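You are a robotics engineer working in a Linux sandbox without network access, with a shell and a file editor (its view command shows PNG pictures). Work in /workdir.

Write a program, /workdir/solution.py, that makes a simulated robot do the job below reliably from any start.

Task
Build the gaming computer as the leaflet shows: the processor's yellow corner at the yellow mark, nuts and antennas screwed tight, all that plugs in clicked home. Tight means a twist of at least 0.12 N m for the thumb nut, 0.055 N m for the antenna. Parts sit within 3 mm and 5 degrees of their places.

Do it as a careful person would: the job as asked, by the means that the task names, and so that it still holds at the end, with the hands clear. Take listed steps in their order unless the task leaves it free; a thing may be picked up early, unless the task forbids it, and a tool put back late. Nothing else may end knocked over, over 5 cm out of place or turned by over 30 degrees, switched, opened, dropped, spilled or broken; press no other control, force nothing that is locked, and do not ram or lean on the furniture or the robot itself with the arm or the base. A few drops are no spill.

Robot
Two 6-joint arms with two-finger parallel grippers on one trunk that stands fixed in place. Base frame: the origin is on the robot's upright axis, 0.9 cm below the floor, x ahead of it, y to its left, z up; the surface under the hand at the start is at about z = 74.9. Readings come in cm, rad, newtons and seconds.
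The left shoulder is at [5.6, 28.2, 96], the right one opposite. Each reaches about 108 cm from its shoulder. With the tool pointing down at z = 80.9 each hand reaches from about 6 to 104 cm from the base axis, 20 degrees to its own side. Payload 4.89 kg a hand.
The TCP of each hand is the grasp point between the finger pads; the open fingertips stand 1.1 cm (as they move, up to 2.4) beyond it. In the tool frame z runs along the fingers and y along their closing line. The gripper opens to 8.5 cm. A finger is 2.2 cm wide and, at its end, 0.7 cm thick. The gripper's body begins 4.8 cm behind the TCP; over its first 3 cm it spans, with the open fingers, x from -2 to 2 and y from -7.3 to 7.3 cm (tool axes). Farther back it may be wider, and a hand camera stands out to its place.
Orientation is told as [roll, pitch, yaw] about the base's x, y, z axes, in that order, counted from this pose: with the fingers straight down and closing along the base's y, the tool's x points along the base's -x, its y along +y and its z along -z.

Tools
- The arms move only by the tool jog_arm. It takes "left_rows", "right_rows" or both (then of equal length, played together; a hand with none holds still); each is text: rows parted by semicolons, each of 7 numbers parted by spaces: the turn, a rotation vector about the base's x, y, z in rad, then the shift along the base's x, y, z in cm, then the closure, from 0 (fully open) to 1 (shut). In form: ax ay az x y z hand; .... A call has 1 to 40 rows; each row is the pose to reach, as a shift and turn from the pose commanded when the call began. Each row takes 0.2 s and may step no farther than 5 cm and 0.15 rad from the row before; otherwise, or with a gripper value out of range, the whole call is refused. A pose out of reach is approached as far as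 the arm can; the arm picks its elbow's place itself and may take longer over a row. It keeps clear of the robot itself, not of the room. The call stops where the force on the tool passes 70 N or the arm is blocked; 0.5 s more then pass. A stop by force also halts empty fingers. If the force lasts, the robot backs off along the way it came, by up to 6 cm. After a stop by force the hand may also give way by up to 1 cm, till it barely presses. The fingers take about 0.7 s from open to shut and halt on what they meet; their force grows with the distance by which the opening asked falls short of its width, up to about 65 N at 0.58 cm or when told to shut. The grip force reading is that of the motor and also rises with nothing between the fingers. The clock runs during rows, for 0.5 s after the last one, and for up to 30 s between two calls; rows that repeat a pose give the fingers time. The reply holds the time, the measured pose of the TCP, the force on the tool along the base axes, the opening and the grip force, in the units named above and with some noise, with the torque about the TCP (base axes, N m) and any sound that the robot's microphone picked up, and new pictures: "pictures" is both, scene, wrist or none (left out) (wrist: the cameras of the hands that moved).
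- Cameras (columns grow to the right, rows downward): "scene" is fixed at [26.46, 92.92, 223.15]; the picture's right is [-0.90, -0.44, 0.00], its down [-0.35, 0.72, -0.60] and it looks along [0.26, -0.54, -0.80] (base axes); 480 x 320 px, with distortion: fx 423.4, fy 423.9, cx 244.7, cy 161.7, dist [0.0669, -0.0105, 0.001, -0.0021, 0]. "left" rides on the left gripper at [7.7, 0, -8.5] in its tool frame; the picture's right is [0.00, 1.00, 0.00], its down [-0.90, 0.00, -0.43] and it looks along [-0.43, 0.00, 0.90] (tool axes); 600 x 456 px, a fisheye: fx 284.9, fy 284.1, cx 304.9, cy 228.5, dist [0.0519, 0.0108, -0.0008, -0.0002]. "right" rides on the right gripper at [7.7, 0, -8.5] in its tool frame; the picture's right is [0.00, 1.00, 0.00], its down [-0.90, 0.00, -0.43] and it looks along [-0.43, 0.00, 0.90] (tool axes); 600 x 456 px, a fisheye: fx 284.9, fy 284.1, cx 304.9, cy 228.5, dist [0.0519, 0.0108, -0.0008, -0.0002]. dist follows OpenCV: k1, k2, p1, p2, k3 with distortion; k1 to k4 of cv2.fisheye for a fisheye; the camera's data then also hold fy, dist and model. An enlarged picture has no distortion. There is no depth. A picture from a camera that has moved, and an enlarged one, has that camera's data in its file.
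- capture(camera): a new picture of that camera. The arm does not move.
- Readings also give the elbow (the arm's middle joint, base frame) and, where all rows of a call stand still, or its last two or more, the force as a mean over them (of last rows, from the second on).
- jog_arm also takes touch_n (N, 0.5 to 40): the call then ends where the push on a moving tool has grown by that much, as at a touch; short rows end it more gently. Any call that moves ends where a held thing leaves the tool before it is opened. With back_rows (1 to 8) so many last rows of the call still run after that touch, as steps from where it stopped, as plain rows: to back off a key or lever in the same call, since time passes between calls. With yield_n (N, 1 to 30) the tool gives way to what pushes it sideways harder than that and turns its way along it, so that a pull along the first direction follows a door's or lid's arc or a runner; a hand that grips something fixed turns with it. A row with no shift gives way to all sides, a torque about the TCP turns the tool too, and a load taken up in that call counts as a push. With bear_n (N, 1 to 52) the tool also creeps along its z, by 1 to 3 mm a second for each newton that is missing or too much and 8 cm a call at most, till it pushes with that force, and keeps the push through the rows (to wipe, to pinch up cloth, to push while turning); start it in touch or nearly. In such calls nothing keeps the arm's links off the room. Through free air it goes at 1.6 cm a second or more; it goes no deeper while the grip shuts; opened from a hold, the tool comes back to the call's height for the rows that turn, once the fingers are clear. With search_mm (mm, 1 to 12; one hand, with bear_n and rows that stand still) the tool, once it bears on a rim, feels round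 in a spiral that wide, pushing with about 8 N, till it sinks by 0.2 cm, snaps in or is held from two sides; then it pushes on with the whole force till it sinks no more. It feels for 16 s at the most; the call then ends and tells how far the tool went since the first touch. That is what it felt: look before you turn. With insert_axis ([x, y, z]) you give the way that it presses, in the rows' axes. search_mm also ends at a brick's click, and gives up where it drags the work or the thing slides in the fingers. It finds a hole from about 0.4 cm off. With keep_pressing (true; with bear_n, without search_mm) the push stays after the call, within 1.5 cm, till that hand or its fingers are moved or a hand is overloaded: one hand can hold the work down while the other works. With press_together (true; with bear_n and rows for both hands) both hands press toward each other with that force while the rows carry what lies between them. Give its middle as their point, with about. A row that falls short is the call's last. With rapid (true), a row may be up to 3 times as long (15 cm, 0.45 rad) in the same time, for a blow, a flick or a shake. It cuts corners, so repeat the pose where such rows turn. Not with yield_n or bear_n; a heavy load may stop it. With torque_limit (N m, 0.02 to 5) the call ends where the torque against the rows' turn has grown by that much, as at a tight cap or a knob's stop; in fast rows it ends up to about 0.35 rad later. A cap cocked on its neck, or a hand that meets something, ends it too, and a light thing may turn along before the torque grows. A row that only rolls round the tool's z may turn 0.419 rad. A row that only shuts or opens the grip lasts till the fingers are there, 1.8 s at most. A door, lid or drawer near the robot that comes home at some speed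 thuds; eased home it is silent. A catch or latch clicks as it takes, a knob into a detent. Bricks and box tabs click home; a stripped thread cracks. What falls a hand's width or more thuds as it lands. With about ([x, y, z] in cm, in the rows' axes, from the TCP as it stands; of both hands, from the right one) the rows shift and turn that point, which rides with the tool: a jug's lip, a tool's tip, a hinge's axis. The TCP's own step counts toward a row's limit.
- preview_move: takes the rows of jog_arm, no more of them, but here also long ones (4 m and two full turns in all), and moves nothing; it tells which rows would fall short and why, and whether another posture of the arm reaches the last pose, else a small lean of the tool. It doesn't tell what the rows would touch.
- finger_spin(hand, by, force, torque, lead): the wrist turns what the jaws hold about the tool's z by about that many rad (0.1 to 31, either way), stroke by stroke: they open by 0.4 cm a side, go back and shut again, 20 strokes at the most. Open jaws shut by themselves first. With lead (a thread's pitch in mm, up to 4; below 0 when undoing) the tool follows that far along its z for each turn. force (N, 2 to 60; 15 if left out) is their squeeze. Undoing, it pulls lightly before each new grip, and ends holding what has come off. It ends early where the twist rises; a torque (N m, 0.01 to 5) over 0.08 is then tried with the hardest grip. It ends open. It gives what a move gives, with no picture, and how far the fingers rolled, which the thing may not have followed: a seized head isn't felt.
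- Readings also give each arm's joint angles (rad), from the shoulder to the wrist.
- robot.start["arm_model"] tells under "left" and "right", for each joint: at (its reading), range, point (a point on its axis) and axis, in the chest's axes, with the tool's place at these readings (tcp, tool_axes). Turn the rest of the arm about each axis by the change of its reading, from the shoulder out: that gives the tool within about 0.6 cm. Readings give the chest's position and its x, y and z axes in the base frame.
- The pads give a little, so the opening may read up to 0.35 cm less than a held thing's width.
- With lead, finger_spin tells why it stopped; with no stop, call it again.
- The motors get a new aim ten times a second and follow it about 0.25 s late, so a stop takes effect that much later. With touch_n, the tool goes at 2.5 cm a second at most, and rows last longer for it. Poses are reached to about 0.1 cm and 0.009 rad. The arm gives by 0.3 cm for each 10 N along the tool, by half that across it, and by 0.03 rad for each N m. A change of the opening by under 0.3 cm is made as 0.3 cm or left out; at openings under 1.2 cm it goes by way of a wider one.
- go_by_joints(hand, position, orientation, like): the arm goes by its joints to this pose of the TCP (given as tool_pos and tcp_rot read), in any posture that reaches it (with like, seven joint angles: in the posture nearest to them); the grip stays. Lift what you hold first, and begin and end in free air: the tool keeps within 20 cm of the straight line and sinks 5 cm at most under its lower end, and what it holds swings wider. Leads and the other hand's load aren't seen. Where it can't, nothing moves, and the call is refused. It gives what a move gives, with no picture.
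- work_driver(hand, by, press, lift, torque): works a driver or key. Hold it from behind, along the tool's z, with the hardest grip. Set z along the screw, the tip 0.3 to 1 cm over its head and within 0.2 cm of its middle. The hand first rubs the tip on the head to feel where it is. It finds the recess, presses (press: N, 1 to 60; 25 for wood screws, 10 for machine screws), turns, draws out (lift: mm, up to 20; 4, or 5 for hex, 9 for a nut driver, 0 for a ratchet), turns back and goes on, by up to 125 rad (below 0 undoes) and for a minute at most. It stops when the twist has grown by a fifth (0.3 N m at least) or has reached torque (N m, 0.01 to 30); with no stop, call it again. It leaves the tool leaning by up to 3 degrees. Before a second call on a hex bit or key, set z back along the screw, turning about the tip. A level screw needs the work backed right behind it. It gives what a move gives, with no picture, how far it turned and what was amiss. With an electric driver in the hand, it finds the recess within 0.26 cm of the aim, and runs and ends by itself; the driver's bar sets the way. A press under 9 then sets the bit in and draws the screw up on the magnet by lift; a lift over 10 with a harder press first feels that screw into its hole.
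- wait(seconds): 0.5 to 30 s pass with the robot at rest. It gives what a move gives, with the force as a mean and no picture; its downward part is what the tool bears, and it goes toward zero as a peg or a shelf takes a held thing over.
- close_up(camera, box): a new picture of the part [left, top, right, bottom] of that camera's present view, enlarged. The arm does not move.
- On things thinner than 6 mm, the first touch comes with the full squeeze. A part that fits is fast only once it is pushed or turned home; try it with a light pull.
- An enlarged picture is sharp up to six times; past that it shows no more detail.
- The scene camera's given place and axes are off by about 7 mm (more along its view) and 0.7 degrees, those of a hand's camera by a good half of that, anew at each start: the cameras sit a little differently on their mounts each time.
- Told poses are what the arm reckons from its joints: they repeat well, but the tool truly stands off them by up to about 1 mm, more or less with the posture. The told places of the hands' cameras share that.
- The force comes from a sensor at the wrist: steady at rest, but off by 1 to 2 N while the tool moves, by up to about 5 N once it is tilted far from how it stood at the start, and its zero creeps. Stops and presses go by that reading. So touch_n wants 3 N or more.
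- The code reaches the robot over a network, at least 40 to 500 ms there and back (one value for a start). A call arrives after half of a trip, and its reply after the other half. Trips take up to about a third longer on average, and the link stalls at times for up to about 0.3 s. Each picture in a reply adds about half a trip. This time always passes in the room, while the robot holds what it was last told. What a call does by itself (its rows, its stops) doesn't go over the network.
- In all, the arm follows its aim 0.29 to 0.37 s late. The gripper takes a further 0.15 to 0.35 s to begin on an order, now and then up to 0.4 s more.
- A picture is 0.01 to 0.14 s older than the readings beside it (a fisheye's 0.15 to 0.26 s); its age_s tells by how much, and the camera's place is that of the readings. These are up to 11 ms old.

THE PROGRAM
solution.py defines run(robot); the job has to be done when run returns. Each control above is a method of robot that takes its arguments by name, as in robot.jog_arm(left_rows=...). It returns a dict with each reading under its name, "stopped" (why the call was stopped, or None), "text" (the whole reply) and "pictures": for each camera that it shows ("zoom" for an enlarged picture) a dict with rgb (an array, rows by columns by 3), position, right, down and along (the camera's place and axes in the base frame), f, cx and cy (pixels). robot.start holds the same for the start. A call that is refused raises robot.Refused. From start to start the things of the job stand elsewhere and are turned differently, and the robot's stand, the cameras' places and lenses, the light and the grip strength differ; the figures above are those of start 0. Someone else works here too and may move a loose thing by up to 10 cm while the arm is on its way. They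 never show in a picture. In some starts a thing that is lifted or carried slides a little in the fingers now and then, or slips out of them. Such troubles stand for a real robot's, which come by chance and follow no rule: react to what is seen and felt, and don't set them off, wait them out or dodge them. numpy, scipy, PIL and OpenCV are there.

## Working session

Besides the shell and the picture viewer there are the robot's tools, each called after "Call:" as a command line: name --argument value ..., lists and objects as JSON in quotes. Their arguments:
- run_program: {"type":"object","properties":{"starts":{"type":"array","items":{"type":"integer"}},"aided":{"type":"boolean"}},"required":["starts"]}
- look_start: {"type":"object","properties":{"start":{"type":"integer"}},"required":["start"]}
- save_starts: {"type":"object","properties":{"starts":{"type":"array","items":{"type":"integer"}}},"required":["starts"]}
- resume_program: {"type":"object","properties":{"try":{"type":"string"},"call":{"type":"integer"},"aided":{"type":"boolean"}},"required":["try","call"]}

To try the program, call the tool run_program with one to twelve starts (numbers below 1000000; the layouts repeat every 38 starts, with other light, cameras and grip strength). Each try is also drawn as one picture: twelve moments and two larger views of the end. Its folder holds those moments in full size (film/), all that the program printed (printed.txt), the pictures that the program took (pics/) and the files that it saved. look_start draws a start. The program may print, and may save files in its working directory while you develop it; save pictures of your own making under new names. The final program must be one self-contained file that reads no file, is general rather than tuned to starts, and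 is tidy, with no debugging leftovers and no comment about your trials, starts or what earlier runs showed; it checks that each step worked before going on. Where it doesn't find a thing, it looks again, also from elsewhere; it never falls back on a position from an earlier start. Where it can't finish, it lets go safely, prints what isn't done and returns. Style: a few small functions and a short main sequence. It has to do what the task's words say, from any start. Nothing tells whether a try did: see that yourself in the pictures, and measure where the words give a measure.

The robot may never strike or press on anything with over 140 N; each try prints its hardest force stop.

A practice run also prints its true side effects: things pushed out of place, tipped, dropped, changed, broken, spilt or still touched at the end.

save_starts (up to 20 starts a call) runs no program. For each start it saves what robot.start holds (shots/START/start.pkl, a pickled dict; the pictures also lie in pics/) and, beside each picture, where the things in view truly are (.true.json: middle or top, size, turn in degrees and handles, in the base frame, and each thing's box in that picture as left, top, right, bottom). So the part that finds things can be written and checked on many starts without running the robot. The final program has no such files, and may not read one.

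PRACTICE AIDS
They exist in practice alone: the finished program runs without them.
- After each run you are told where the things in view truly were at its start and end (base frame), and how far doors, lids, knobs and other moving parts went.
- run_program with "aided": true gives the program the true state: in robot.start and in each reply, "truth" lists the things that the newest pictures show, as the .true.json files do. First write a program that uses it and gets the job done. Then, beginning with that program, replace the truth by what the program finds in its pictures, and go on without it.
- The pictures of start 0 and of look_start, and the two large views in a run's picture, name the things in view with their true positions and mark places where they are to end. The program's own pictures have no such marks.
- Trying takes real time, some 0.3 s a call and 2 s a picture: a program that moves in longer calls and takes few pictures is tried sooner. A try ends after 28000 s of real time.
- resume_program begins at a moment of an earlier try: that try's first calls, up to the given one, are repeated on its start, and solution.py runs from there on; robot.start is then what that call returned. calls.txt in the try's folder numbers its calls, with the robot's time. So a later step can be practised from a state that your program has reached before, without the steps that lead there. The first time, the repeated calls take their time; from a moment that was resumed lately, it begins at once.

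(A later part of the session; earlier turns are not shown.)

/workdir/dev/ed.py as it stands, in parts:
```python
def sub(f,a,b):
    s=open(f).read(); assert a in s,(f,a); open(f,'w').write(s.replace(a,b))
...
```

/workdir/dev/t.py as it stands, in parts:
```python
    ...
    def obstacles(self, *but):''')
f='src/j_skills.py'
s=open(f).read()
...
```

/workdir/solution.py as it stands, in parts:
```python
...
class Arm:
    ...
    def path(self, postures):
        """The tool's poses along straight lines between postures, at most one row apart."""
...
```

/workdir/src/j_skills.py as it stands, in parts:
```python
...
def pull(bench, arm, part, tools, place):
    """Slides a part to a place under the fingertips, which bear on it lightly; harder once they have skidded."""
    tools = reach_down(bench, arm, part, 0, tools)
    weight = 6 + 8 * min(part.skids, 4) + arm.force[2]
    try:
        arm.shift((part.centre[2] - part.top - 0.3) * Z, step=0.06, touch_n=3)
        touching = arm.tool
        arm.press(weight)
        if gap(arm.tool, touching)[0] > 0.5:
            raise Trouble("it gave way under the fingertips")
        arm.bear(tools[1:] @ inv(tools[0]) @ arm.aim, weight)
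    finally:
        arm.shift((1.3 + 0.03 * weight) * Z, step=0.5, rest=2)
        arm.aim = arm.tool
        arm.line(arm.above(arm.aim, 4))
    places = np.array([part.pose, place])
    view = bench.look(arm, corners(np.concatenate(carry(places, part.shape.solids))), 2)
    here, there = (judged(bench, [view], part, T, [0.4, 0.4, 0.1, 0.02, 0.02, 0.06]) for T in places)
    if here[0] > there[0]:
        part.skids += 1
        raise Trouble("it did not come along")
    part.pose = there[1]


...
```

```bash
cd /workdir; sed -n '/===== graphics/,$p' runs/051_start2400/log.txt | grep -E "plan|bear_n|touch_n=3|TROUBLE|^shove|sharpen" | sed -E 's/^sharpen[^[]*/S /' | cut -c1-120 | head -75; for s in 194 2644 960 2726; do echo $s; sed -n '/===== graphics/,$p' runs/051_start$s/log.txt | grep -E "plan|TROUBLE|^shove" | cut -c1-120 | head -16; done
```

```text
S [106.04 -7.69 75.21] up [-0. .94 .33] TRUE [-.04 -.11 .09] tilt 70
S [105.93 -7.75 75.37] up [-0. .94 .34] TRUE [.07 -.05 -.07] tilt 70
plan right drag 11.0 
shove right tray 2.0967693723351157 from [94.28 -17.51 74.53] to [90.83 -20.4 74.53] turn -0 yaw -75
S [105.58 -7.88 74.64] up [0. 1. -0.] TRUE [.12 -.02 -.04] tilt 90
S [105.61 -7.83 74.6] up [.01 1. .01] TRUE [.09 -.07 0.] tilt 90
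plan right pull 9.5 
113 324s r 26 touch_n=3 [104.09 -8.5 78.08] F [-.1 .2 1.9] Mz -.04 w .0 39.8 row 9 (right hand): touch 
114 326s r 6 bear_n=7.3 [104.08 -8.51 78.07] F [-.2 1.2 7.3] Mz .0 w .0 39.9 
115 327s r 2 bear_n=7.3 [103.83 -7.85 78.09] F [.8 -4.7 6.] Mz -.02 w .0 39.6 
116 328s r 2 bear_n=7.3 [103.56 -6.98 78.07] F [1.2 -6. 7.7] Mz -.04 w .0 40.1 
117 330s r 2 bear_n=7.3 [103.22 -6. 78.08] F [1. -5.6 7.6] Mz -.01 w .0 40.0 
118 331s r 2 bear_n=7.3 [102.93 -5.17 78.09] F [1.2 -6. 7.8] Mz -.06 w .0 40.0 
119 332s r 2 bear_n=7.3 [102.55 -4.01 78.06] F [.7 -5.3 6.6] Mz -.02 w .0 40.0 
120 333s r 2 bear_n=7.3 [102.26 -3.1 78.07] F [2.2 -5.4 7.7] Mz -.03 w .0 40.0 
TROUBLE 123 graphics card it did not come along
S [105.61 -7.82 74.57] up [-.01 1. -.01] TRUE [.09 -.08 .03] tilt 90
S [105.58 -7.84 74.57] up [-0. 1. -0.] TRUE [.12 -.06 .03] tilt 90
plan right drag 11.0 
shove right tray 2.0967693723351157 from [91.03 -20.36 74.53] to [87.62 -23.29 74.53] turn -0 yaw -74
S [105.57 -7.86 74.6] up [.01 1. -0.] TRUE [.13 -.04 0.] tilt 90
S [105.6 -7.85 74.58] up [-0. 1. .02] TRUE [.1 -.05 .02] tilt 90
plan right pull 18.4 
157 490s r 26 touch_n=3 [103.4 -8.97 78.18] F [.9 -.1 1.8] Mz .04 w .0 39.5 row 9 (right hand): touch 
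158 492s r 6 bear_n=14.6 [103.38 -8.98 78.15] F [-3.9 -1.1 13.7] Mz .03 w .0 40.2 
159 493s r 2 bear_n=14.6 [102.97 -8.44 78.17] F [6.7 -9.1 14.3] Mz -.08 w .0 39.8 
160 494s r 2 bear_n=14.6 [102.23 -7.31 78.16] F [6.3 -9.1 13.1] Mz -.02 w .0 40.0 
161 495s r 2 bear_n=14.6 [101.54 -6.32 78.16] F [6.5 -10.6 14.9] Mz -.04 w .0 40.5 
162 496s r 2 bear_n=14.6 [100.47 -4.79 77.87] F [-1.6 -6.4 9.5] Mz -.04 w .0 38.0 
163 498s r 2 bear_n=14.6 [99.76 -3.73 77.45] F [-1.6 -6. 8.2] Mz -.02 w .0 37.5 
164 499s r 2 bear_n=14.6 [98.95 -2.55 76.98] F [-1.5 -5. 7.1] Mz -.03 w .0 37.6 
TROUBLE 167 graphics card it did not come along
S [105.28 -7.32 74.58] up [.01 1. -0.] TRUE [.12 -.08 .02] tilt 90
S [105.3 -7.32 74.54] up [-0. 1. .01] TRUE [.1 -.08 .06] tilt 90
plan right pull 28.7 
181 573s r 25 touch_n=3 [102.97 -8.02 78.19] F [-.1 -.4 2.1] Mz .01 w .0 40.4 row 8 (right hand): touch 
182 575s r 6 bear_n=23.4 [102.93 -8.03 78.15] F [-6.5 -2.5 23.2] Mz .0 w .0 39.7 
183 576s r 2 bear_n=23.4 [102.65 -7.64 78.12] F [8.6 -11.9 22.2] Mz -.06 w .0 39.7 
184 577s r 2 bear_n=23.4 [101.97 -6.56 78.13] F [8.3 -14.2 23.5] Mz -.07 w .0 39.5 
185 578s r 2 bear_n=23.4 [101.19 -5.45 78.12] F [9. -14. 23.1] Mz -.01 w .0 40.1 
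186 580s r 2 bear_n=23.4 [100.48 -4.39 78.13] F [9.1 -14.2 23.9] Mz -.05 w .0 39.9 
187 581s r 2 bear_n=23.4 [99.72 -3.26 78.11] F [8.6 -14. 23.8] Mz -.03 w .0 39.4 
188 582s r 2 bear_n=23.4 [98.99 -2.18 78.13] F [8.8 -14.9 23.3] Mz .02 w .0 40.2 
S [101.3 -1.3 74.57] up [-0. 1. -.02] TRUE [.1 -.1 .03] tilt 90
S [101.24 -1.34 74.58] up [-0. 1. .01] TRUE [.16 -.06 .02] tilt 90
plan left shove 4.0 
shove graphics card 7.897703198250972 from [101.24 -1.34 74.58] to [102.75 -.64 74.58] turn 14 yaw -75
S [102.96 -.89 74.59] up [-.01 1. 0.] TRUE [.04 -.11 .01] tilt 90
S [102.94 -.93 74.59] up [0. 1. -0.] TRUE [.06 -.07 .01] tilt 90
plan left hand_over 11.8 z [.71 -.71 0.] w 5.58
plan right hand_over 4.1 z [-.99 0. -.13] w 2.17
plan left mount .0 z [-.13 0. -.99] w 2.17
256 842s l 6 bear_n=5.9 [90.88 26.86 82.21] F [.7 .4 1.] Mz .01 w 2.19 49.6 
257 844s l 6 bear_n=22 [90.84 26.82 82.02] F [.8 2.3 21.5] Mz -.02 w 2.19 50.1 
258 846s l 6 bear_n=37 [90.86 26.84 81.94] F [1.8 2. 35.8] Mz -.04 w 2.19 49.9 {'heard': 'snap'}
259 848s l 6 bear_n=1.5 [90.87 26.84 81.94] F [-1.8 1.3 2.6] Mz .0 w 2.19 49.9 
plan right drag -5.0 
shove right tray 2.0967693723351157 from [87.84 -23.22 74.53] to [94.26 -17.66 74.53] turn 0 yaw -73
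194
plan right shove 9.8 
shove graphics card 0 from [107.9 -30.69 74.52] to [109.7 -26.23 74.52] turn -8 yaw 80
plan right shove 10.0 
shove graphics card 8.5 from [109.58 -26.04 74.59] to [111.69 -26.91 74.59] turn -18 yaw 74
plan right drag 11.0 
shove right tray 2.1137395445387925 from [90. -26.48 74.51] to [85.53 -27.02 74.51] turn -0 yaw -90
plan right drag 11.0 
shove right tray 2.1137395445387925 from [85.71 -26.98 74.51] to [81.24 -27.52 74.51] turn -0 yaw -89
TROUBLE 157 graphics card no way to move it was found
TROUBLE 165 graphics card no way to move it was found
TROUBLE 173 graphics card no way to move it was found
TROUBLE 185 graphics card no way to move it was found
TROUBLE 193 graphics card no way to move it was found
TROUBLE 201 graphics card no way to move it was found
TROUBLE 209 graphics card no way to move it was found
TROUBLE 217 graphics card no way to move it was found
2644
plan right shove 8.2 
shove graphics card 0 from [104.81 -11.74 75.91] to [106.65 -13.13 75.91] turn 11 yaw -49
plan right shove 9.8 
shove graphics card 0 from [106.73 -13.41 75.89] to [108.66 -14.67 75.89] turn 11 yaw -45
plan right drag 11.0 
shove right tray 2.130512153553474 from [88.51 -22.01 75.88] to [84.26 -23.5 75.88] turn -0 yaw -64
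plan right drag 11.0 
shove right tray 2.130512153553474 from [84.47 -23.29 75.88] to [80.22 -24.76 75.88] turn -0 yaw -63
plan right pull 16.2 
TROUBLE 178 graphics card it did not come along
plan right shove 9.0 
shove graphics card 0 from [107.7 -16. 75.9] to [109.69 -17.17 75.9] turn 11 yaw -42
plan right shove 9.1 
shove graphics card 0 from [109.7 -17.74 75.87] to [111.81 -18.66 75.87] turn 11 yaw -35
plan right shove 11.9 
shove graphics card 8.5 from [111.81 -19.37 75.88] to [112.47 -14.4 75.88] turn 37 yaw -29
960
plan right shove 8.9 
shove graphics card 0 from [105.23 -23.09 76.17] to [106.53 -23.5 76.17] turn -18 yaw 96
plan right shove 9.7 
shove graphics card 0 from [107.35 -23.43 76.17] to [107.61 -22.16 76.17] turn -4 yaw 84
plan right shove 7.8 
shove graphics card 0 from [107.54 -21.88 76.13] to [108.23 -19.46 76.13] turn -9 yaw 81
plan right drag 11.0 
shove right tray 2.2258162690956853 from [85.39 -26.24 76.17] to [81.11 -27.62 76.17] turn 0 yaw -79
plan right drag 11.0 
shove right tray 2.2258162690956853 from [81.33 -27.51 76.17] to [77.04 -28.89 76.17] turn 0 yaw -78
plan right pull 15.6 
plan right hand_over 6.3 z [.5 -.87 0.] w 6.96
TROUBLE 212 graphics card it is not to be made out in the fingers
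plan right hand_over 4.9 z [.5 -.87 0.] w 6.96
TROUBLE 217 graphics card it is not to be made out in the fingers
plan right hand_over 4.8 z [.5 -.87 0.] w 6.96
2726
plan right shove 7.7 
shove graphics card 0 from [103.07 -21.33 74.49] to [104.39 -21.61 74.49] turn -18 yaw 101
plan right shove 8.1 
shove graphics card 0 from [105.55 -21.31 74.44] to [107.02 -22.6 74.44] turn -15 yaw 93
plan right drag 11.0 
shove right tray 2.1939613567324523 from [82.99 -20.88 74.37] to [78.5 -20.58 74.37] turn -0 yaw -80
plan left drag 11.5 
shove right tray 2.1939613567324523 from [78.62 -20.53 74.37] to [74.53 -22.4 74.37] turn 0 yaw -79
plan right pull 16.4 
plan right shove 2.6 
shove graphics card 7.968078675020596 from [100.19 -21.93 74.43] to [100.78 -22.09 74.43] turn -18 yaw 85
plan right hand_over 6.1 z [.5 -.87 0.] w 6.82
plan left mount .0 z [-.13 0. -.99] w 2.33
plan right drag -5.0 
shove right tray 2.1939613567324523 from [74.55 -22.22 74.37] to [82.99 -20.7 74.37] turn 0 yaw -79
```

```bash
cd /workdir && cp dev/src_049/i_moves.py src/i_moves.py && python - <<'E'
import sys; sys.path.insert(0,'dev')
from ed import *
sub('src/j_skills.py','6 + 8 * min(part.skids, 4)','6 + 16 * min(part.skids, 2)')
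E
python dev/build.py && diff dev/solution_049.py solution.py; python dev/unused.py; awk 'length>120' solution.py | wc -l; python -c "import solution"; cp solution.py dev/solution_052.py; ls runs | sed 's/.*start//' | sort -un | tr '\n' ' '
```

```text
591c591,592
<     """A thing to be mounted. holder: the tray, arm or frame that has it now. base: what its seat is on."""
---
>     """A thing to be mounted. holder: the tray, arm or frame that has it now. base: what its seat is on.
>     skids: how often the fingertips have failed to draw it along."""
599c600
<         self.tries = self.setbacks = 0
---
>         self.tries = self.setbacks = self.skids = 0
1844c1845
<     """Slides a part to a place under the fingertips, which bear on it lightly."""
---
>     """Slides a part to a place under the fingertips, which bear on it lightly; harder once they have skidded."""
1846c1847
<     weight = 6 + min(part.setbacks, 5) + arm.force[2]
---
>     weight = 6 + 16 * min(part.skids, 2) + arm.force[2]
1854d1854
<         part.pose = place
1856c1856
<         arm.shift(1.5 * Z, step=0.5, rest=2)
---
>         arm.shift((1.3 + 0.03 * weight) * Z, step=0.5, rest=2)
1859,1860c1859,1865
<     watch(bench, [bench.look(arm, corners(part.solids), 2)], part, [0.2, 0.2, 0.1, 0.02, 0.02, 0.03], least=0.35)
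<     part.lost = True
---
>     places = np.array([part.pose, place])
>     view = bench.look(arm, corners(np.concatenate(carry(places, part.shape.solids))), 2)
>     here, there = (judged(bench, [view], part, T, [0.4, 0.4, 0.1, 0.02, 0.02, 0.06]) for T in places)
>     if here[0] > there[0]:
>         part.skids += 1
>         raise Trouble("it did not come along")
>     part.pose = there[1]
1911,1912c1916,1917
<     height = part.offset[1]
<     for force in (37, 52) if kind.clicks and height < kind.rests + 0.15 else ():
---
>     height, allowance = part.offset[1], min(0.03 * part.tries, 0.21)
>     for force in (37, 52) if kind.clicks and height < kind.rests + max(allowance, 0.15) else ():
1917c1922
<     return arm.clicks > clicks or height < kind.rests + min(0.03 * part.tries, 0.12) and not doubtful
---
>     return arm.clicks > clicks or height < kind.rests + allowance and not doubtful
unused def __getitem__
unused def __len__
[(28, 'adjust'), (27, 'likeness'), (26, 'fit'), (24, 'screw_tight'), (23, 'prism'), (22, 'pull'), (22, 'press_home'), (22, 'advance')] 203
0
0 1 2 3 4 5 6 7 8 9 10 11 12 13 14 15 16 17 18 19 20 21 22 23 24 25 26 27 28 29 30 31 32 33 34 35 36 37 38 39 42 44 45 48 50 51 55 57 60 61 62 76 77 79 80 82 84 85 86 88 89 92 93 94 97 100 116 118 119 120 121 124 125 128 129 131 133 134 136 137 139 157 160 169 170 173 190 191 192 193 194 197 199 200 201 202 206 233 234 245 246 761 801 841 881 920 960 1000 1040 1080 1121 1161 1202 1522 1564 1605 1647 1689 1730 1771 1813 1854 1894 1934 1975 2280 2320 2360 2400 2441 2481 2521 2561 2602 2644 2685 2726 
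```

Call:
run_program --starts '[2400,3817,3858,3899,3941,3983,4023,4063,4076,4111,4158,4186]'

```text
start 2400: the program ran to its end; ended at 3221 s after 1640 calls; force stops 0; side effects: none; picture: runs/052_start2400/film.png
truly, at the start (base frame, cm): computer frame middle [87.7, 15.9, 75.6], turned -155.0 degrees; processor middle [72.6, 50.5, 74.8], turned -80.0 degrees; cooler middle [78.3, 40.5, 75.5], turned -80.0 degrees; thumb nut middle [77.6, 53.2, 75.9], turned -80.0 degrees; cooler fan middle [89.4, 45.5, 74.5], turned -80.0 degrees; antenna middle [89.7, 55.3, 77.9], turned -80.0 degrees; thumb nut middle [78.3, 49.1, 75.9], turned -80.0 degrees; cooler fan middle [90.5, 39.2, 74.5], turned -80.0 degrees; antenna middle [90.4, 51.1, 77.9], turned -80.0 degrees; small heat sink middle [84.0, 52.2, 74.5], turned -80.0 degrees; memory stick middle [88.4, -10.3, 75.7], turned -74.0 degrees; memory stick middle [89.4, -13.9, 75.7], turned -74.0 degrees; power module middle [86.9, -26.0, 75.5], turned -74.0 degrees; sound card middle [90.4, -25.1, 76.2], turned -74.0 degrees; graphics card middle [106.0, -7.8, 75.3], turned -75.0 degrees; purple drive middle [93.9, -23.6, 78.5], turned -74.0 degrees
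truly, at the end (base frame, cm): computer frame middle [87.4, 15.9, 75.6], turned -155.0 degrees; processor middle [95.4, 15.9, 75.8], turned -155.0 degrees; cooler middle [95.5, 16.0, 77.7], turned -155.0 degrees; thumb nut middle [91.2, 14.0, 78.7], turned 126.0 degrees; cooler fan middle [94.4, 18.4, 79.8], turned -155.0 degrees; antenna middle [99.4, 23.5, 80.9], turned 81.0 degrees; thumb nut middle [99.7, 17.9, 78.7], turned 15.0 degrees; cooler fan middle [96.6, 13.7, 79.8], turned -155.0 degrees; antenna middle [103.5, 14.6, 80.9], turned 67.0 degrees; small heat sink middle [92.7, 23.5, 76.2], turned -155.0 degrees; memory stick middle [87.7, 13.4, 77.2], turned -156.0 degrees; memory stick middle [85.3, 12.3, 77.2], turned -156.0 degrees; power module middle [83.2, 20.0, 77.0], turned -155.0 degrees; sound card middle [81.7, 22.3, 77.7], turned -155.0 degrees; graphics card middle [91.0, 26.8, 78.5], turned -155.0 degrees; purple drive middle [76.9, 12.6, 79.9], turned -155.0 degrees
Trying the graphics card again: it did not come along
Trying the graphics card again: it did not come along
The computer is built.

start 3817: the program ran to its end; ended at 2871 s after 1459 calls; force stops 0; side effects: none; picture: runs/052_start3817/film.png
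truly, at the start (base frame, cm): computer frame middle [81.6, 6.9, 75.4], turned -158.0 degrees; processor middle [64.3, 39.9, 74.6], turned -77.0 degrees; cooler middle [70.7, 30.3, 75.3], turned -77.0 degrees; thumb nut middle [69.2, 42.9, 75.7], turned -77.0 degrees; cooler fan middle [81.4, 35.9, 74.3], turned -77.0 degrees; antenna middle [81.1, 45.7, 77.7], turned -77.0 degrees; thumb nut middle [70.2, 38.8, 75.7], turned -77.0 degrees; cooler fan middle [82.9, 29.7, 74.3], turned -77.0 degrees; antenna middle [82.0, 41.5, 77.7], turned -77.0 degrees; small heat sink middle [75.6, 42.3, 74.3], turned -77.0 degrees; memory stick middle [83.5, -21.2, 75.5], turned -73.0 degrees; memory stick middle [84.7, -24.8, 75.5], turned -73.0 degrees; power module middle [82.6, -37.0, 75.3], turned -73.0 degrees; sound card middle [86.0, -35.9, 76.0], turned -73.0 degrees; graphics card middle [108.5, -27.9, 74.4], turned 84.0 degrees; purple drive middle [89.4, -34.4, 78.3], turned -73.0 degrees
truly, at the end (base frame, cm): computer frame middle [81.3, 7.1, 75.4], turned -157.0 degrees; processor middle [89.3, 6.9, 75.6], turned -157.0 degrees; cooler middle [89.3, 7.0, 77.5], turned -157.0 degrees; thumb nut middle [85.0, 5.1, 78.5], turned -140.0 degrees; cooler fan middle [88.3, 9.4, 79.6], turned -157.0 degrees; antenna middle [93.4, 14.4, 80.7], turned -104.0 degrees; thumb nut middle [93.6, 8.8, 78.5], turned 88.0 degrees; cooler fan middle [90.4, 4.7, 79.6], turned -157.0 degrees; antenna middle [97.3, 5.4, 80.7], turned -104.0 degrees; small heat sink middle [86.7, 14.6, 76.0], turned -157.0 degrees; memory stick middle [81.5, 4.6, 77.0], turned -157.0 degrees; memory stick middle [79.1, 3.6, 77.0], turned -157.0 degrees; power module middle [77.2, 11.3, 76.7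], turned -157.0 degrees; sound card middle [75.8, 13.7, 77.5], turned -157.0 degrees; graphics card middle [85.1, 17.9, 78.3], turned -157.0 degrees; purple drive middle [70.7, 4.1, 79.6], turned -156.0 degrees
Trying the processor again: its yellow corner is not to be seen
Trying the graphics card again: it does not go into its seat
Trying the flash key again: it does not go into its seat
Trying the first antenna again: it does not sit right
The computer is built.

start 3858: the program ran to its end; ended at 2370 s after 1055 calls; force stops 0; side effects: none; picture: runs/052_start3858/film.png
truly, at the start (base frame, cm): computer frame middle [77.6, -4.2, 77.0], turned 17.0 degrees; processor middle [66.1, 39.8, 76.1], turned -87.0 degrees; cooler middle [70.8, 29.3, 76.8], turned -87.0 degrees; thumb nut middle [71.4, 42.1, 77.2], turned -87.0 degrees; cooler fan middle [82.4, 33.1, 75.8], turned -87.0 degrees; antenna middle [83.7, 42.8, 79.2], turned -87.0 degrees; thumb nut middle [71.7, 37.8, 77.2], turned -87.0 degrees; cooler fan middle [82.8, 26.7, 75.8], turned -87.0 degrees; antenna middle [83.9, 38.6, 79.2], turned -87.0 degrees; small heat sink middle [77.7, 40.4, 75.8], turned -87.0 degrees; memory stick middle [74.5, -23.5, 77.0], turned -97.0 degrees; memory stick middle [74.1, -27.2, 77.0], turned -97.0 degrees; power module middle [67.1, -37.5, 76.8], turned -97.0 degrees; sound card middle [70.7, -37.9, 77.5], turned -97.0 degrees; graphics card middle [94.6, -34.8, 75.9], turned -114.0 degrees; purple drive middle [74.5, -37.9, 79.9], turned -97.0 degrees
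truly, at the end (base frame, cm): computer frame middle [77.5, -4.3, 77.0], turned 16.0 degrees; processor middle [69.5, -3.1, 77.1], turned 16.0 degrees; cooler middle [69.4, -3.2, 79.0], turned 16.0 degrees; thumb nut middle [74.0, -1.8, 80.0], turned -95.0 degrees; cooler fan middle [70.2, -5.7, 81.1], turned 16.0 degrees; antenna middle [64.4, -10.0, 82.3], turned -143.0 degrees; thumb nut middle [65.0, -4.4, 80.0], turned 122.0 degrees; cooler fan middle [68.7, -0.7, 81.1], turned 16.0 degrees; antenna middle [61.7, -0.5, 82.3], turned -146.0 degrees; small heat sink middle [71.1, -11.0, 77.6], turned 16.0 degrees; memory stick middle [77.6, -1.7, 78.5], turned 16.0 degrees; memory stick middle [80.1, -1.0, 78.5], turned 16.0 degrees; power module middle [81.0, -9.0, 78.3], turned 16.0 degrees; sound card middle [82.2, -11.5, 79.0], turned 16.0 degrees; graphics card middle [72.3, -14.5, 79.9], turned 16.0 degrees; purple drive middle [88.4, -2.5, 81.2], turned 16.0 degrees
The computer is built.

start 3899: the program ran to its end; ended at 2172 s after 1098 calls; force stops 0; side effects: none; picture: runs/052_start3899/film.png
truly, at the start (base frame, cm): computer frame middle [78.5, 2.5, 77.2], turned 90.0 degrees; processor middle [67.1, 41.9, 76.3], turned -87.0 degrees; cooler middle [71.7, 31.0, 77.0], turned -87.0 degrees; thumb nut middle [72.6, 44.1, 77.5], turned -87.0 degrees; cooler fan middle [83.6, 34.7, 76.1], turned -87.0 degrees; antenna middle [85.1, 44.6, 79.5], turned -87.0 degrees; thumb nut middle [72.8, 39.8, 77.5], turned -87.0 degrees; cooler fan middle [83.9, 28.2, 76.1], turned -87.0 degrees; antenna middle [85.3, 40.3, 79.5], turned -87.0 degrees; small heat sink middle [79.0, 42.2, 76.1], turned -87.0 degrees; memory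 stick middle [82.2, -20.1, 77.3], turned -79.0 degrees; memory stick middle [82.9, -23.9, 77.3], turned -79.0 degrees; power module middle [79.4, -36.1, 77.0], turned -79.0 degrees; sound card middle [83.0, -35.4, 77.8], turned -79.0 degrees; graphics card middle [103.0, -17.9, 76.1], turned 113.0 degrees; purple drive middle [86.7, -34.1, 80.2], turned -79.0 degrees
truly, at the end (base frame, cm): computer frame middle [78.5, 2.6, 77.2], turned 90.0 degrees; processor middle [75.0, -4.9, 77.4], turned 90.0 degrees; cooler middle [75.1, -5.0, 79.3], turned 90.0 degrees; thumb nut middle [75.0, -0.1, 80.3], turned 139.0 degrees; cooler fan middle [77.7, -5.0, 81.4], turned 90.0 degrees; antenna middle [80.3, -11.9, 82.6], turned -109.0 degrees; thumb nut middle [74.9, -9.8, 80.3], turned -10.0 degrees; cooler fan middle [72.4, -5.0, 81.4], turned 89.0 degrees; antenna middle [70.2, -11.9, 82.6], turned 176.0 degrees; small heat sink middle [83.3, -5.6, 77.8], turned 90.0 degrees; memory stick middle [76.0, 3.4, 78.8], turned 90.0 degrees; memory stick middle [76.0, 6.1, 78.8], turned 90.0 degrees; power module middle [84.1, 4.7, 78.5], turned 90.0 degrees; sound card middle [86.9, 5.1, 79.3], turned 90.0 degrees; graphics card middle [87.0, -5.5, 80.2], turned 90.0 degrees; purple drive middle [79.8, 13.8, 81.5], turned 90.0 degrees
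The computer is built.

start 3941: the program ran to its end; ended at 2408 s after 1095 calls; force stops 0; side effects: none; picture: runs/052_start3941/film.png
truly, at the start (base frame, cm): computer frame middle [83.5, 2.1, 76.5], turned -80.0 degrees; processor middle [63.6, 39.5, 75.6], turned -80.0 degrees; cooler middle [70.1, 28.5, 76.4], turned -80.0 degrees; thumb nut middle [69.1, 42.6, 76.8], turned -80.0 degrees; cooler fan middle [82.3, 34.1, 75.3], turned -80.0 degrees; antenna middle [82.4, 44.9, 79.1], turned -80.0 degrees; thumb nut middle [70.0, 38.0, 76.8], turned -80.0 degrees; cooler fan middle [83.5, 27.2, 75.3], turned -80.0 degrees; antenna middle [83.3, 40.3, 79.1], turned -80.0 degrees; small heat sink middle [76.2, 41.5, 75.3], turned -80.0 degrees; memory stick middle [78.9, -21.2, 76.6], turned -81.0 degrees; memory stick middle [79.6, -25.4, 76.6], turned -81.0 degrees; power module middle [75.3, -38.4, 76.4], turned -81.0 degrees; sound card middle [79.2, -37.7, 77.2], turned -81.0 degrees; graphics card middle [104.9, -25.2, 75.3], turned 109.0 degrees; purple drive middle [83.2, -36.6, 79.7], turned -81.0 degrees
truly, at the end (base frame, cm): computer frame middle [83.1, 2.3, 76.5], turned -79.0 degrees; processor middle [85.2, 10.9, 76.7], turned -79.0 degrees; cooler middle [85.1, 10.9, 78.8], turned -79.0 degrees; thumb nut middle [86.2, 5.9, 79.9], turned 25.0 degrees; cooler fan middle [82.3, 10.4, 81.1], turned -79.0 degrees; antenna middle [78.1, 17.2, 82.4], turned 152.0 degrees; thumb nut middle [84.2, 16.1, 79.9], turned -164.0 degrees; cooler fan middle [87.9, 11.5, 81.1], turned -79.0 degrees; antenna middle [88.8, 19.3, 82.4], turned 152.0 degrees; small heat sink middle [76.3, 10.0, 77.2], turned -79.0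 degrees; memory stick middle [85.9, 2.0, 78.3], turned -79.0 degrees; memory stick middle [86.5, -0.9, 78.3], turned -79.0 degrees; power module middle [77.6, -1.1, 78.0], turned -79.0 degrees; sound card middle [74.7, -2.1, 78.8], turned -79.0 degrees; graphics card middle [72.4, 9.0, 79.7], turned -79.0 degrees; purple drive middle [83.9, -9.8, 81.2], turned -79.0 degrees
The computer is built.

start 3983: the program ran to its end; ended at 2854 s after 1549 calls; force stops 0; side effects: none; picture: runs/052_start3983/film.png
truly, at the start (base frame, cm): computer frame middle [81.2, -5.1, 75.4], turned 137.0 degrees; processor middle [76.3, 36.8, 74.6], turned -97.0 degrees; cooler middle [78.9, 25.4, 75.2], turned -97.0 degrees; thumb nut middle [82.0, 37.9, 75.6], turned -97.0 degrees; cooler fan middle [91.1, 27.0, 74.3], turned -97.0 degrees; antenna middle [94.2, 36.3, 77.7], turned -97.0 degrees; thumb nut middle [81.4, 33.7, 75.6], turned -97.0 degrees; cooler fan middle [90.2, 20.6, 74.3], turned -97.0 degrees; antenna middle [93.7, 32.1, 77.7], turned -97.0 degrees; small heat sink middle [87.8, 35.1, 74.3], turned -97.0 degrees; memory stick middle [77.7, -27.1, 75.5], turned -92.0 degrees; memory stick middle [77.5, -30.9, 75.5], turned -92.0 degrees; power module middle [71.4, -41.7, 75.2], turned -92.0 degrees; sound card middle [75.0, -41.8, 76.0], turned -92.0 degrees; graphics card middle [90.4, -34.4, 76.8], turned -92.0 degrees; purple drive middle [78.8, -41.5, 78.3], turned -92.0 degrees
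truly, at the end (base frame, cm): computer frame middle [80.9, -5.1, 75.4], turned 137.0 degrees; processor middle [83.9, -12.6, 75.6], turned 137.0 degrees; cooler middle [84.0, -12.6, 77.4], turned 137.0 degrees; thumb nut middle [80.5, -9.4, 78.4], turned 28.0 degrees; cooler fan middle [85.8, -10.7, 79.5], turned 137.0 degrees; antenna middle [92.5, -13.4, 80.7], turned -62.0 degrees; thumb nut middle [87.4, -15.9, 78.4], turned -91.0 degrees; cooler fan middle [82.3, -14.5, 79.5], turned 137.0 degrees; antenna middle [85.7, -20.7, 80.7], turned -137.0 degrees; small heat sink middle [90.0, -7.1, 76.0], turned 137.0 degrees; memory stick middle [78.6, -6.4, 76.9], turned 137.0 degrees; memory stick middle [76.7, -4.5, 76.9], turned 137.0 degrees; power module middle [83.1, 0.4, 76.7], turned 137.0 degrees; sound card middle [84.7, 2.6, 77.4], turned 137.0 degrees; graphics card middle [92.4, -4.3, 78.3], turned 137.0 degrees; purple drive middle [73.8, 3.4, 79.6], turned 137.0 degrees
The computer is built.

start 4023: the program ran to its end; ended at 2066 s after 1058 calls; force stops 0; side effects: none; picture: runs/052_start4023/film.png
truly, at the start (base frame, cm): computer frame middle [77.5, 2.9, 76.6], turned -26.0 degrees; processor middle [74.3, 44.5, 75.7], turned -99.0 degrees; cooler middle [76.9, 32.0, 76.4], turned -99.0 degrees; thumb nut middle [80.5, 45.6, 76.9], turned -99.0 degrees; cooler fan middle [90.2, 33.4, 75.4], turned -99.0 degrees; antenna middle [93.8, 43.6, 79.1], turned -99.0 degrees; thumb nut middle [79.8, 41.0, 76.9], turned -99.0 degrees; cooler fan middle [89.1, 26.5, 75.4], turned -99.0 degrees; antenna middle [93.1, 39.0, 79.1], turned -99.0 degrees; small heat sink middle [86.8, 42.3, 75.4], turned -99.0 degrees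; memory stick middle [74.1, -18.3, 76.7], turned -94.0 degrees; memory stick middle [73.8, -22.5, 76.7], turned -94.0 degrees; power module middle [66.7, -34.1, 76.4], turned -94.0 degrees; sound card middle [70.6, -34.4, 77.3], turned -94.0 degrees; graphics card middle [93.5, -34.3, 77.9], turned -131.0 degrees; purple drive middle [74.8, -34.2, 79.8], turned -94.0 degrees
truly, at the end (base frame, cm): computer frame middle [77.5, 2.8, 76.6], turned -25.0 degrees; processor middle [71.8, 9.6, 76.8], turned -25.0 degrees; cooler middle [71.6, 9.6, 78.9], turned -26.0 degrees; thumb nut middle [76.4, 7.4, 80.0], turned 24.0 degrees; cooler fan middle [70.4, 7.0, 81.1], turned -25.0 degrees; antenna middle [62.6, 7.6, 82.4], turned -177.0 degrees; thumb nut middle [67.1, 11.9, 79.9], turned 178.0 degrees; cooler fan middle [72.9, 12.2, 81.1], turned -26.0 degrees; antenna middle [67.2, 17.4, 82.4], turned -176.0 degrees; small heat sink middle [67.3, 1.9, 77.3], turned -26.0 degrees; memory stick middle [79.4, 4.9, 78.3], turned -25.0 degrees; memory stick middle [82.0, 3.6, 78.3], turned -26.0 degrees; power module middle [76.9, -3.6, 78.0], turned -25.0 degrees; sound card middle [76.0, -6.5, 78.9], turned -26.0 degrees; graphics card middle [65.8, -1.8, 79.8], turned -25.0 degrees; purple drive middle [87.7, -3.7, 81.2], turned -25.0 degrees
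The computer is built.

start 4063: the program ran to its end; ended at 2525 s after 1103 calls; force stops 1, the hardest at 70 N; side effects: none; picture: runs/052_start4063/film.png
truly, at the start (base frame, cm): computer frame middle [82.6, 9.1, 76.6], turned -83.0 degrees; processor middle [69.1, 45.2, 75.8], turned -86.0 degrees; cooler middle [73.8, 34.6, 76.4], turned -86.0 degrees; thumb nut middle [74.4, 47.4, 76.8], turned -86.0 degrees; cooler fan middle [85.4, 38.5, 75.5], turned -86.0 degrees; antenna middle [86.6, 48.2, 78.9], turned -86.0 degrees; thumb nut middle [74.7, 43.2, 76.8], turned -86.0 degrees; cooler fan middle [85.8, 32.1, 75.5], turned -86.0 degrees; antenna middle [86.9, 44.0, 78.9], turned -86.0 degrees; small heat sink middle [80.6, 45.7, 75.5], turned -86.0 degrees; memory stick middle [77.3, -16.8, 76.7], turned -84.0 degrees; memory stick middle [77.7, -20.6, 76.7], turned -84.0 degrees; power module middle [73.2, -32.1, 76.4], turned -84.0 degrees; sound card middle [76.7, -31.7, 77.2], turned -84.0 degrees; graphics card middle [102.6, -23.3, 75.5], turned -92.0 degrees; purple drive middle [80.4, -30.9, 79.5], turned -84.0 degrees
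truly, at the end (base frame, cm): computer frame middle [82.4, 9.2, 76.6], turned -82.0 degrees; processor middle [84.7, 16.9, 76.8], turned -82.0 degrees; cooler middle [84.7, 17.0, 78.6], turned -82.0 degrees; thumb nut middle [85.4, 12.3, 79.6], turned -175.0 degrees; cooler fan middle [82.1, 16.6, 80.7], turned -82.0 degrees; antenna middle [78.6, 22.9, 81.9], turned 72.0 degrees; thumb nut middle [84.1, 21.6, 79.6], turned 56.0 degrees; cooler fan middle [87.2, 17.3, 80.7], turned -82.0 degrees; antenna middle [88.4, 24.3, 81.9], turned 72.0 degrees; small heat sink middle [76.6, 16.5, 77.2], turned -82.0 degrees; memory stick middle [84.9, 8.8, 78.1], turned -82.0 degrees; memory stick middle [85.3, 6.1, 78.1], turned -82.0 degrees; power module middle [77.3, 6.4, 77.9], turned -82.0 degrees; sound card middle [74.6, 5.6, 78.6], turned -82.0 degrees; graphics card middle [73.0, 15.8, 79.5], turned -82.0 degrees; purple drive middle [82.6, -1.8, 80.8], turned -82.0 degrees
Trying the first fan again: the first fan is not where it was
Trying the first memory stick again: it does not go into its seat
Trying the second memory stick again: it does not go into its seat
The computer is built.

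start 4076: the program ran to its end; ended at 2425 s after 1088 calls; force stops 0; side effects: none; picture: runs/052_start4076/film.png
truly, at the start (base frame, cm): computer frame middle [77.0, 5.5, 77.4], turned -74.0 degrees; processor middle [61.7, 43.4, 76.5], turned -79.0 degrees; cooler middle [68.2, 32.7, 77.2], turned -79.0 degrees; thumb nut middle [67.1, 46.6, 77.7], turned -79.0 degrees; cooler fan middle [80.2, 38.5, 76.2], turned -79.0 degrees; antenna middle [80.2, 49.1, 79.9], turned -79.0 degrees; thumb nut middle [68.0, 42.1, 77.7], turned -79.0 degrees; cooler fan middle [81.5, 31.6, 76.2], turned -79.0 degrees; antenna middle [81.1, 44.6, 79.9], turned -79.0 degrees; small heat sink middle [74.1, 45.6, 76.2], turned -79.0 degrees; memory stick middle [79.4, -17.8, 77.5], turned -78.0 degrees; memory stick middle [80.3, -21.8, 77.5], turned -78.0 degrees; power module middle [76.6, -34.8, 77.2], turned -78.0 degrees; sound card middle [80.4, -34.0, 78.0], turned -78.0 degrees; graphics card middle [102.9, -23.1, 76.2], turned 94.0 degrees; purple drive middle [84.4, -32.7, 80.5], turned -78.0 degrees
truly, at the end (base frame, cm): computer frame middle [77.0, 5.6, 77.4], turned -74.0 degrees; processor middle [78.3, 14.2, 77.6], turned -74.0 degrees; cooler middle [78.2, 14.3, 79.6], turned -74.0 degrees; thumb nut middle [79.7, 9.3, 80.7], turned 11.0 degrees; cooler fan middle [75.5, 13.6, 81.9], turned -74.0 degrees; antenna middle [70.8, 19.8, 83.2], turned 16.0 degrees; thumb nut middle [77.0, 19.2, 80.7], turned -172.0 degrees; cooler fan middle [80.9, 15.1, 81.9], turned -74.0 degrees; antenna middle [81.2, 22.8, 83.2], turned 16.0 degrees; small heat sink middle [69.7, 12.6, 78.0], turned -74.0 degrees; memory stick middle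 [79.8, 5.5, 79.1], turned -74.0 degrees; memory stick middle [80.6, 2.7, 79.1], turned -74.0 degrees; power module middle [71.9, 1.8, 78.8], turned -74.0 degrees; sound card middle [69.1, 0.6, 79.6], turned -74.0 degrees; graphics card middle [65.9, 11.3, 80.5], turned -74.0 degrees; purple drive middle [78.8, -6.3, 82.0], turned -74.0 degrees
Trying the cooler again: it has slid in the fingers
The computer is built.

start 4111: the program ran to its end; ended at 2339 s after 1095 calls; force stops 0; side effects: none; picture: runs/052_start4111/film.png
truly, at the start (base frame, cm): computer frame middle [74.7, 20.0, 75.5], turned 134.0 degrees; processor middle [62.0, 59.8, 74.6], turned -86.0 degrees; cooler middle [67.0, 48.6, 75.3], turned -86.0 degrees; thumb nut middle [67.7, 62.2, 75.8], turned -86.0 degrees; cooler fan middle [79.3, 52.7, 74.3], turned -86.0 degrees; antenna middle [80.7, 63.0, 77.9], turned -86.0 degrees; thumb nut middle [68.0, 57.7, 75.8], turned -86.0 degrees; cooler fan middle [79.7, 45.9, 74.3], turned -86.0 degrees; antenna middle [80.9, 58.5, 77.9], turned -86.0 degrees; small heat sink middle [74.3, 60.4, 74.3], turned -86.0 degrees; memory stick middle [77.2, -2.8, 75.6], turned -80.0 degrees; memory stick middle [77.8, -6.8, 75.6], turned -80.0 degrees; power module middle [74.0, -19.4, 75.3], turned -80.0 degrees; sound card middle [77.7, -18.8, 76.1], turned -80.0 degrees; graphics card middle [101.7, -12.1, 74.3], turned -83.0 degrees; purple drive middle [81.6, -17.5, 78.6], turned -80.0 degrees
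truly, at the end (base frame, cm): computer frame middle [74.7, 20.0, 75.5], turned 134.0 degrees; processor middle [77.4, 11.9, 75.7], turned 134.0 degrees; cooler middle [77.5, 11.9, 77.7], turned 134.0 degrees; thumb nut middle [74.0, 15.4, 78.7], turned 92.0 degrees; cooler fan middle [79.5, 13.8, 79.9], turned 133.0 degrees; antenna middle [86.5, 10.5, 81.1], turned 2.0 degrees; thumb nut middle [80.9, 8.2, 78.7], turned -55.0 degrees; cooler fan middle [75.5, 10.0, 79.9], turned 134.0 degrees; antenna middle [78.9, 3.2, 81.1], turned 2.0 degrees; small heat sink middle [84.2, 17.3, 76.1], turned 134.0 degrees; memory stick middle [72.2, 18.7, 77.1], turned 133.0 degrees; memory stick middle [70.3, 20.8, 77.1], turned 134.0 degrees; power module middle [77.3, 25.6, 76.9], turned 134.0 degrees; sound card middle [79.2, 27.8, 77.7], turned 134.0 degrees; graphics card middle [86.8, 20.1, 78.6], turned 134.0 degrees; purple drive middle [67.7, 29.3, 80.0], turned 134.0 degrees
Trying the cooler again: it has slid in the fingers
The computer is built.

start 4158: the program ran to its end; ended at 3282 s after 1532 calls; force stops 0; side effects: none; picture: runs/052_start4158/film.png
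truly, at the start (base frame, cm): computer frame middle [82.1, 1.7, 76.8], turned -88.0 degrees; processor middle [67.9, 40.6, 75.9], turned -88.0 degrees; cooler middle [72.7, 28.8, 76.6], turned -88.0 degrees; thumb nut middle [73.8, 42.8, 77.0], turned -88.0 degrees; cooler fan middle [85.5, 32.6, 75.5], turned -88.0 degrees; antenna middle [87.3, 43.2, 79.3], turned -88.0 degrees; thumb nut middle [73.9, 38.1, 77.0], turned -88.0 degrees; cooler fan middle [85.7, 25.5, 75.5], turned -88.0 degrees; antenna middle [87.4, 38.5, 79.3], turned -88.0 degrees; small heat sink middle [80.6, 40.7, 75.5], turned -88.0 degrees; memory stick middle [75.7, -23.9, 76.8], turned -102.0 degrees; memory stick middle [74.9, -27.9, 76.8], turned -102.0 degrees; power module middle [66.3, -38.5, 76.6], turned -102.0 degrees; sound card middle [70.1, -39.3, 77.4], turned -102.0 degrees; graphics card middle [95.4, -36.5, 75.6], turned -100.0 degrees; purple drive middle [74.3, -39.6, 79.9], turned -102.0 degrees
truly, at the end (base frame, cm): computer frame middle [82.0, 1.7, 76.8], turned -88.0 degrees; processor middle [85.5, 9.8, 77.0], turned -88.0 degrees; cooler middle [85.4, 9.9, 79.0], turned -88.0 degrees; thumb nut middle [85.7, 4.7, 80.1], turned 121.0 degrees; cooler fan middle [82.6, 9.8, 81.3], turned -88.0 degrees; antenna middle [79.5, 17.1, 82.6], turned 163.0 degrees; thumb nut middle [85.4, 15.0, 80.1], turned -84.0 degrees; cooler fan middle [88.3, 10.0, 81.3], turned -88.0 degrees; antenna middle [90.4, 17.5, 82.6], turned 160.0 degrees; small heat sink middle [76.6, 10.3, 77.4], turned -88.0 degrees; memory stick middle [84.8, 1.0, 78.5], turned -88.0 degrees; memory stick middle [84.8, -1.9, 78.4], turned -88.0 degrees; power module middle [76.1, -0.7, 78.2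], turned -88.0 degrees; sound card middle [73.1, -1.2, 79.0], turned -88.0 degrees; graphics card middle [72.6, 10.0, 80.0], turned -88.0 degrees; purple drive middle [80.9, -10.3, 81.4], turned -88.0 degrees
Trying the processor again: it slipped out of the fingers
Trying the second memory stick again: it slipped out of the fingers
Trying the second memory stick again: it has slid in the fingers
The computer is built.

start 4186: the program ran to its end; ended at 3822 s after 1884 calls; force stops 0; side effects: none; picture: runs/052_start4186/film.png
truly, at the start (base frame, cm): computer frame middle [87.7, 15.9, 75.6], turned -155.0 degrees; processor middle [72.6, 50.5, 74.8], turned -80.0 degrees; cooler middle [78.3, 40.5, 75.5], turned -80.0 degrees; thumb nut middle [77.6, 53.2, 75.9], turned -80.0 degrees; cooler fan middle [89.4, 45.5, 74.5], turned -80.0 degrees; antenna middle [89.7, 55.3, 77.9], turned -80.0 degrees; thumb nut middle [78.3, 49.1, 75.9], turned -80.0 degrees; cooler fan middle [90.5, 39.2, 74.5], turned -80.0 degrees; antenna middle [90.4, 51.1, 77.9], turned -80.0 degrees; small heat sink middle [84.0, 52.2, 74.5], turned -80.0 degrees; memory stick middle [88.4, -10.3, 75.7], turned -74.0 degrees; memory stick middle [89.4, -13.9, 75.7], turned -74.0 degrees; power module middle [86.9, -26.0, 75.5], turned -74.0 degrees; sound card middle [90.4, -25.1, 76.2], turned -74.0 degrees; graphics card middle [106.8, -7.8, 75.2], turned -75.0 degrees; purple drive middle [93.9, -23.6, 78.5], turned -74.0 degrees
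truly, at the end (base frame, cm): computer frame middle [86.8, 16.4, 75.6], turned -153.0 degrees; processor middle [94.9, 16.7, 75.8], turned -153.0 degrees; cooler middle [94.9, 16.7, 77.7], turned -153.0 degrees; thumb nut middle [90.7, 14.5, 78.7], turned 126.0 degrees; cooler fan middle [93.7, 19.0, 79.8], turned -154.0 degrees; antenna middle [98.6, 24.4, 80.9], turned 68.0 degrees; thumb nut middle [99.1, 18.8, 78.7], turned 9.0 degrees; cooler fan middle [96.0, 14.4, 79.8], turned -153.0 degrees; antenna middle [103.0, 15.6, 80.9], turned 128.0 degrees; small heat sink middle [91.8, 24.2, 76.2], turned -153.0 degrees; memory stick middle [87.3, 13.9, 77.2], turned -153.0 degrees; memory stick middle [84.9, 12.7, 77.2], turned -153.0 degrees; power module middle [82.5, 20.3, 76.9], turned -153.0 degrees; sound card middle [81.0, 22.6, 77.7], turned -153.0 degrees; graphics card middle [90.0, 27.4, 78.5], turned -154.0 degrees; purple drive middle [76.5, 12.6, 79.9], turned -153.0 degrees
The computer is built.
```

```bash
cd /workdir && cat /tmp/fin.py; python /tmp/fin.py 052; cmp solution.py dev/solution_052.py && echo same; ls
```

```text
import cv2,glob,numpy as np,sys,json
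ims=[]
for d in sorted(glob.glob('runs/%s_start*'%sys.argv[1])):
    f=sorted(glob.glob(d+'/film/*.png'))[-1]; im=cv2.imread(f)
    c=json.load(open(d+'/pics/000_scene.json')); c=c.get('camera',c) if isinstance(c.get('camera',c),dict) else c
    p=np.array([83,3,77])-np.array(c['position']); z=p@np.array(c['along']); k=im.shape[1]/480
    u,v=k*(c['cx']+c['f']*(p@np.array(c['right']))/z),k*(c['cy']+c['f']*(p@np.array(c['down']))/z)
    r=k*c['f']*30/z; M=np.array([[200/r,0,200-200/r*u],[0,200/r,180-200/r*v]])
    o=cv2.warpAffine(im,M,(400,360),flags=cv2.INTER_CUBIC); cv2.putText(o,d.split('start')[1],(4,18),0,.7,(0,255,255),2); ims.append(o)
print(im.shape)
while len(ims)%4: ims.append(ims[0]*0)
cv2.imwrite('dev/m.png',np.vstack([np.hstack(ims[i:i+4]) for i in range(0,len(ims),4)]))
(400, 640, 3)
same
dev
pics
runs
shots
solution.py
src
start0
```

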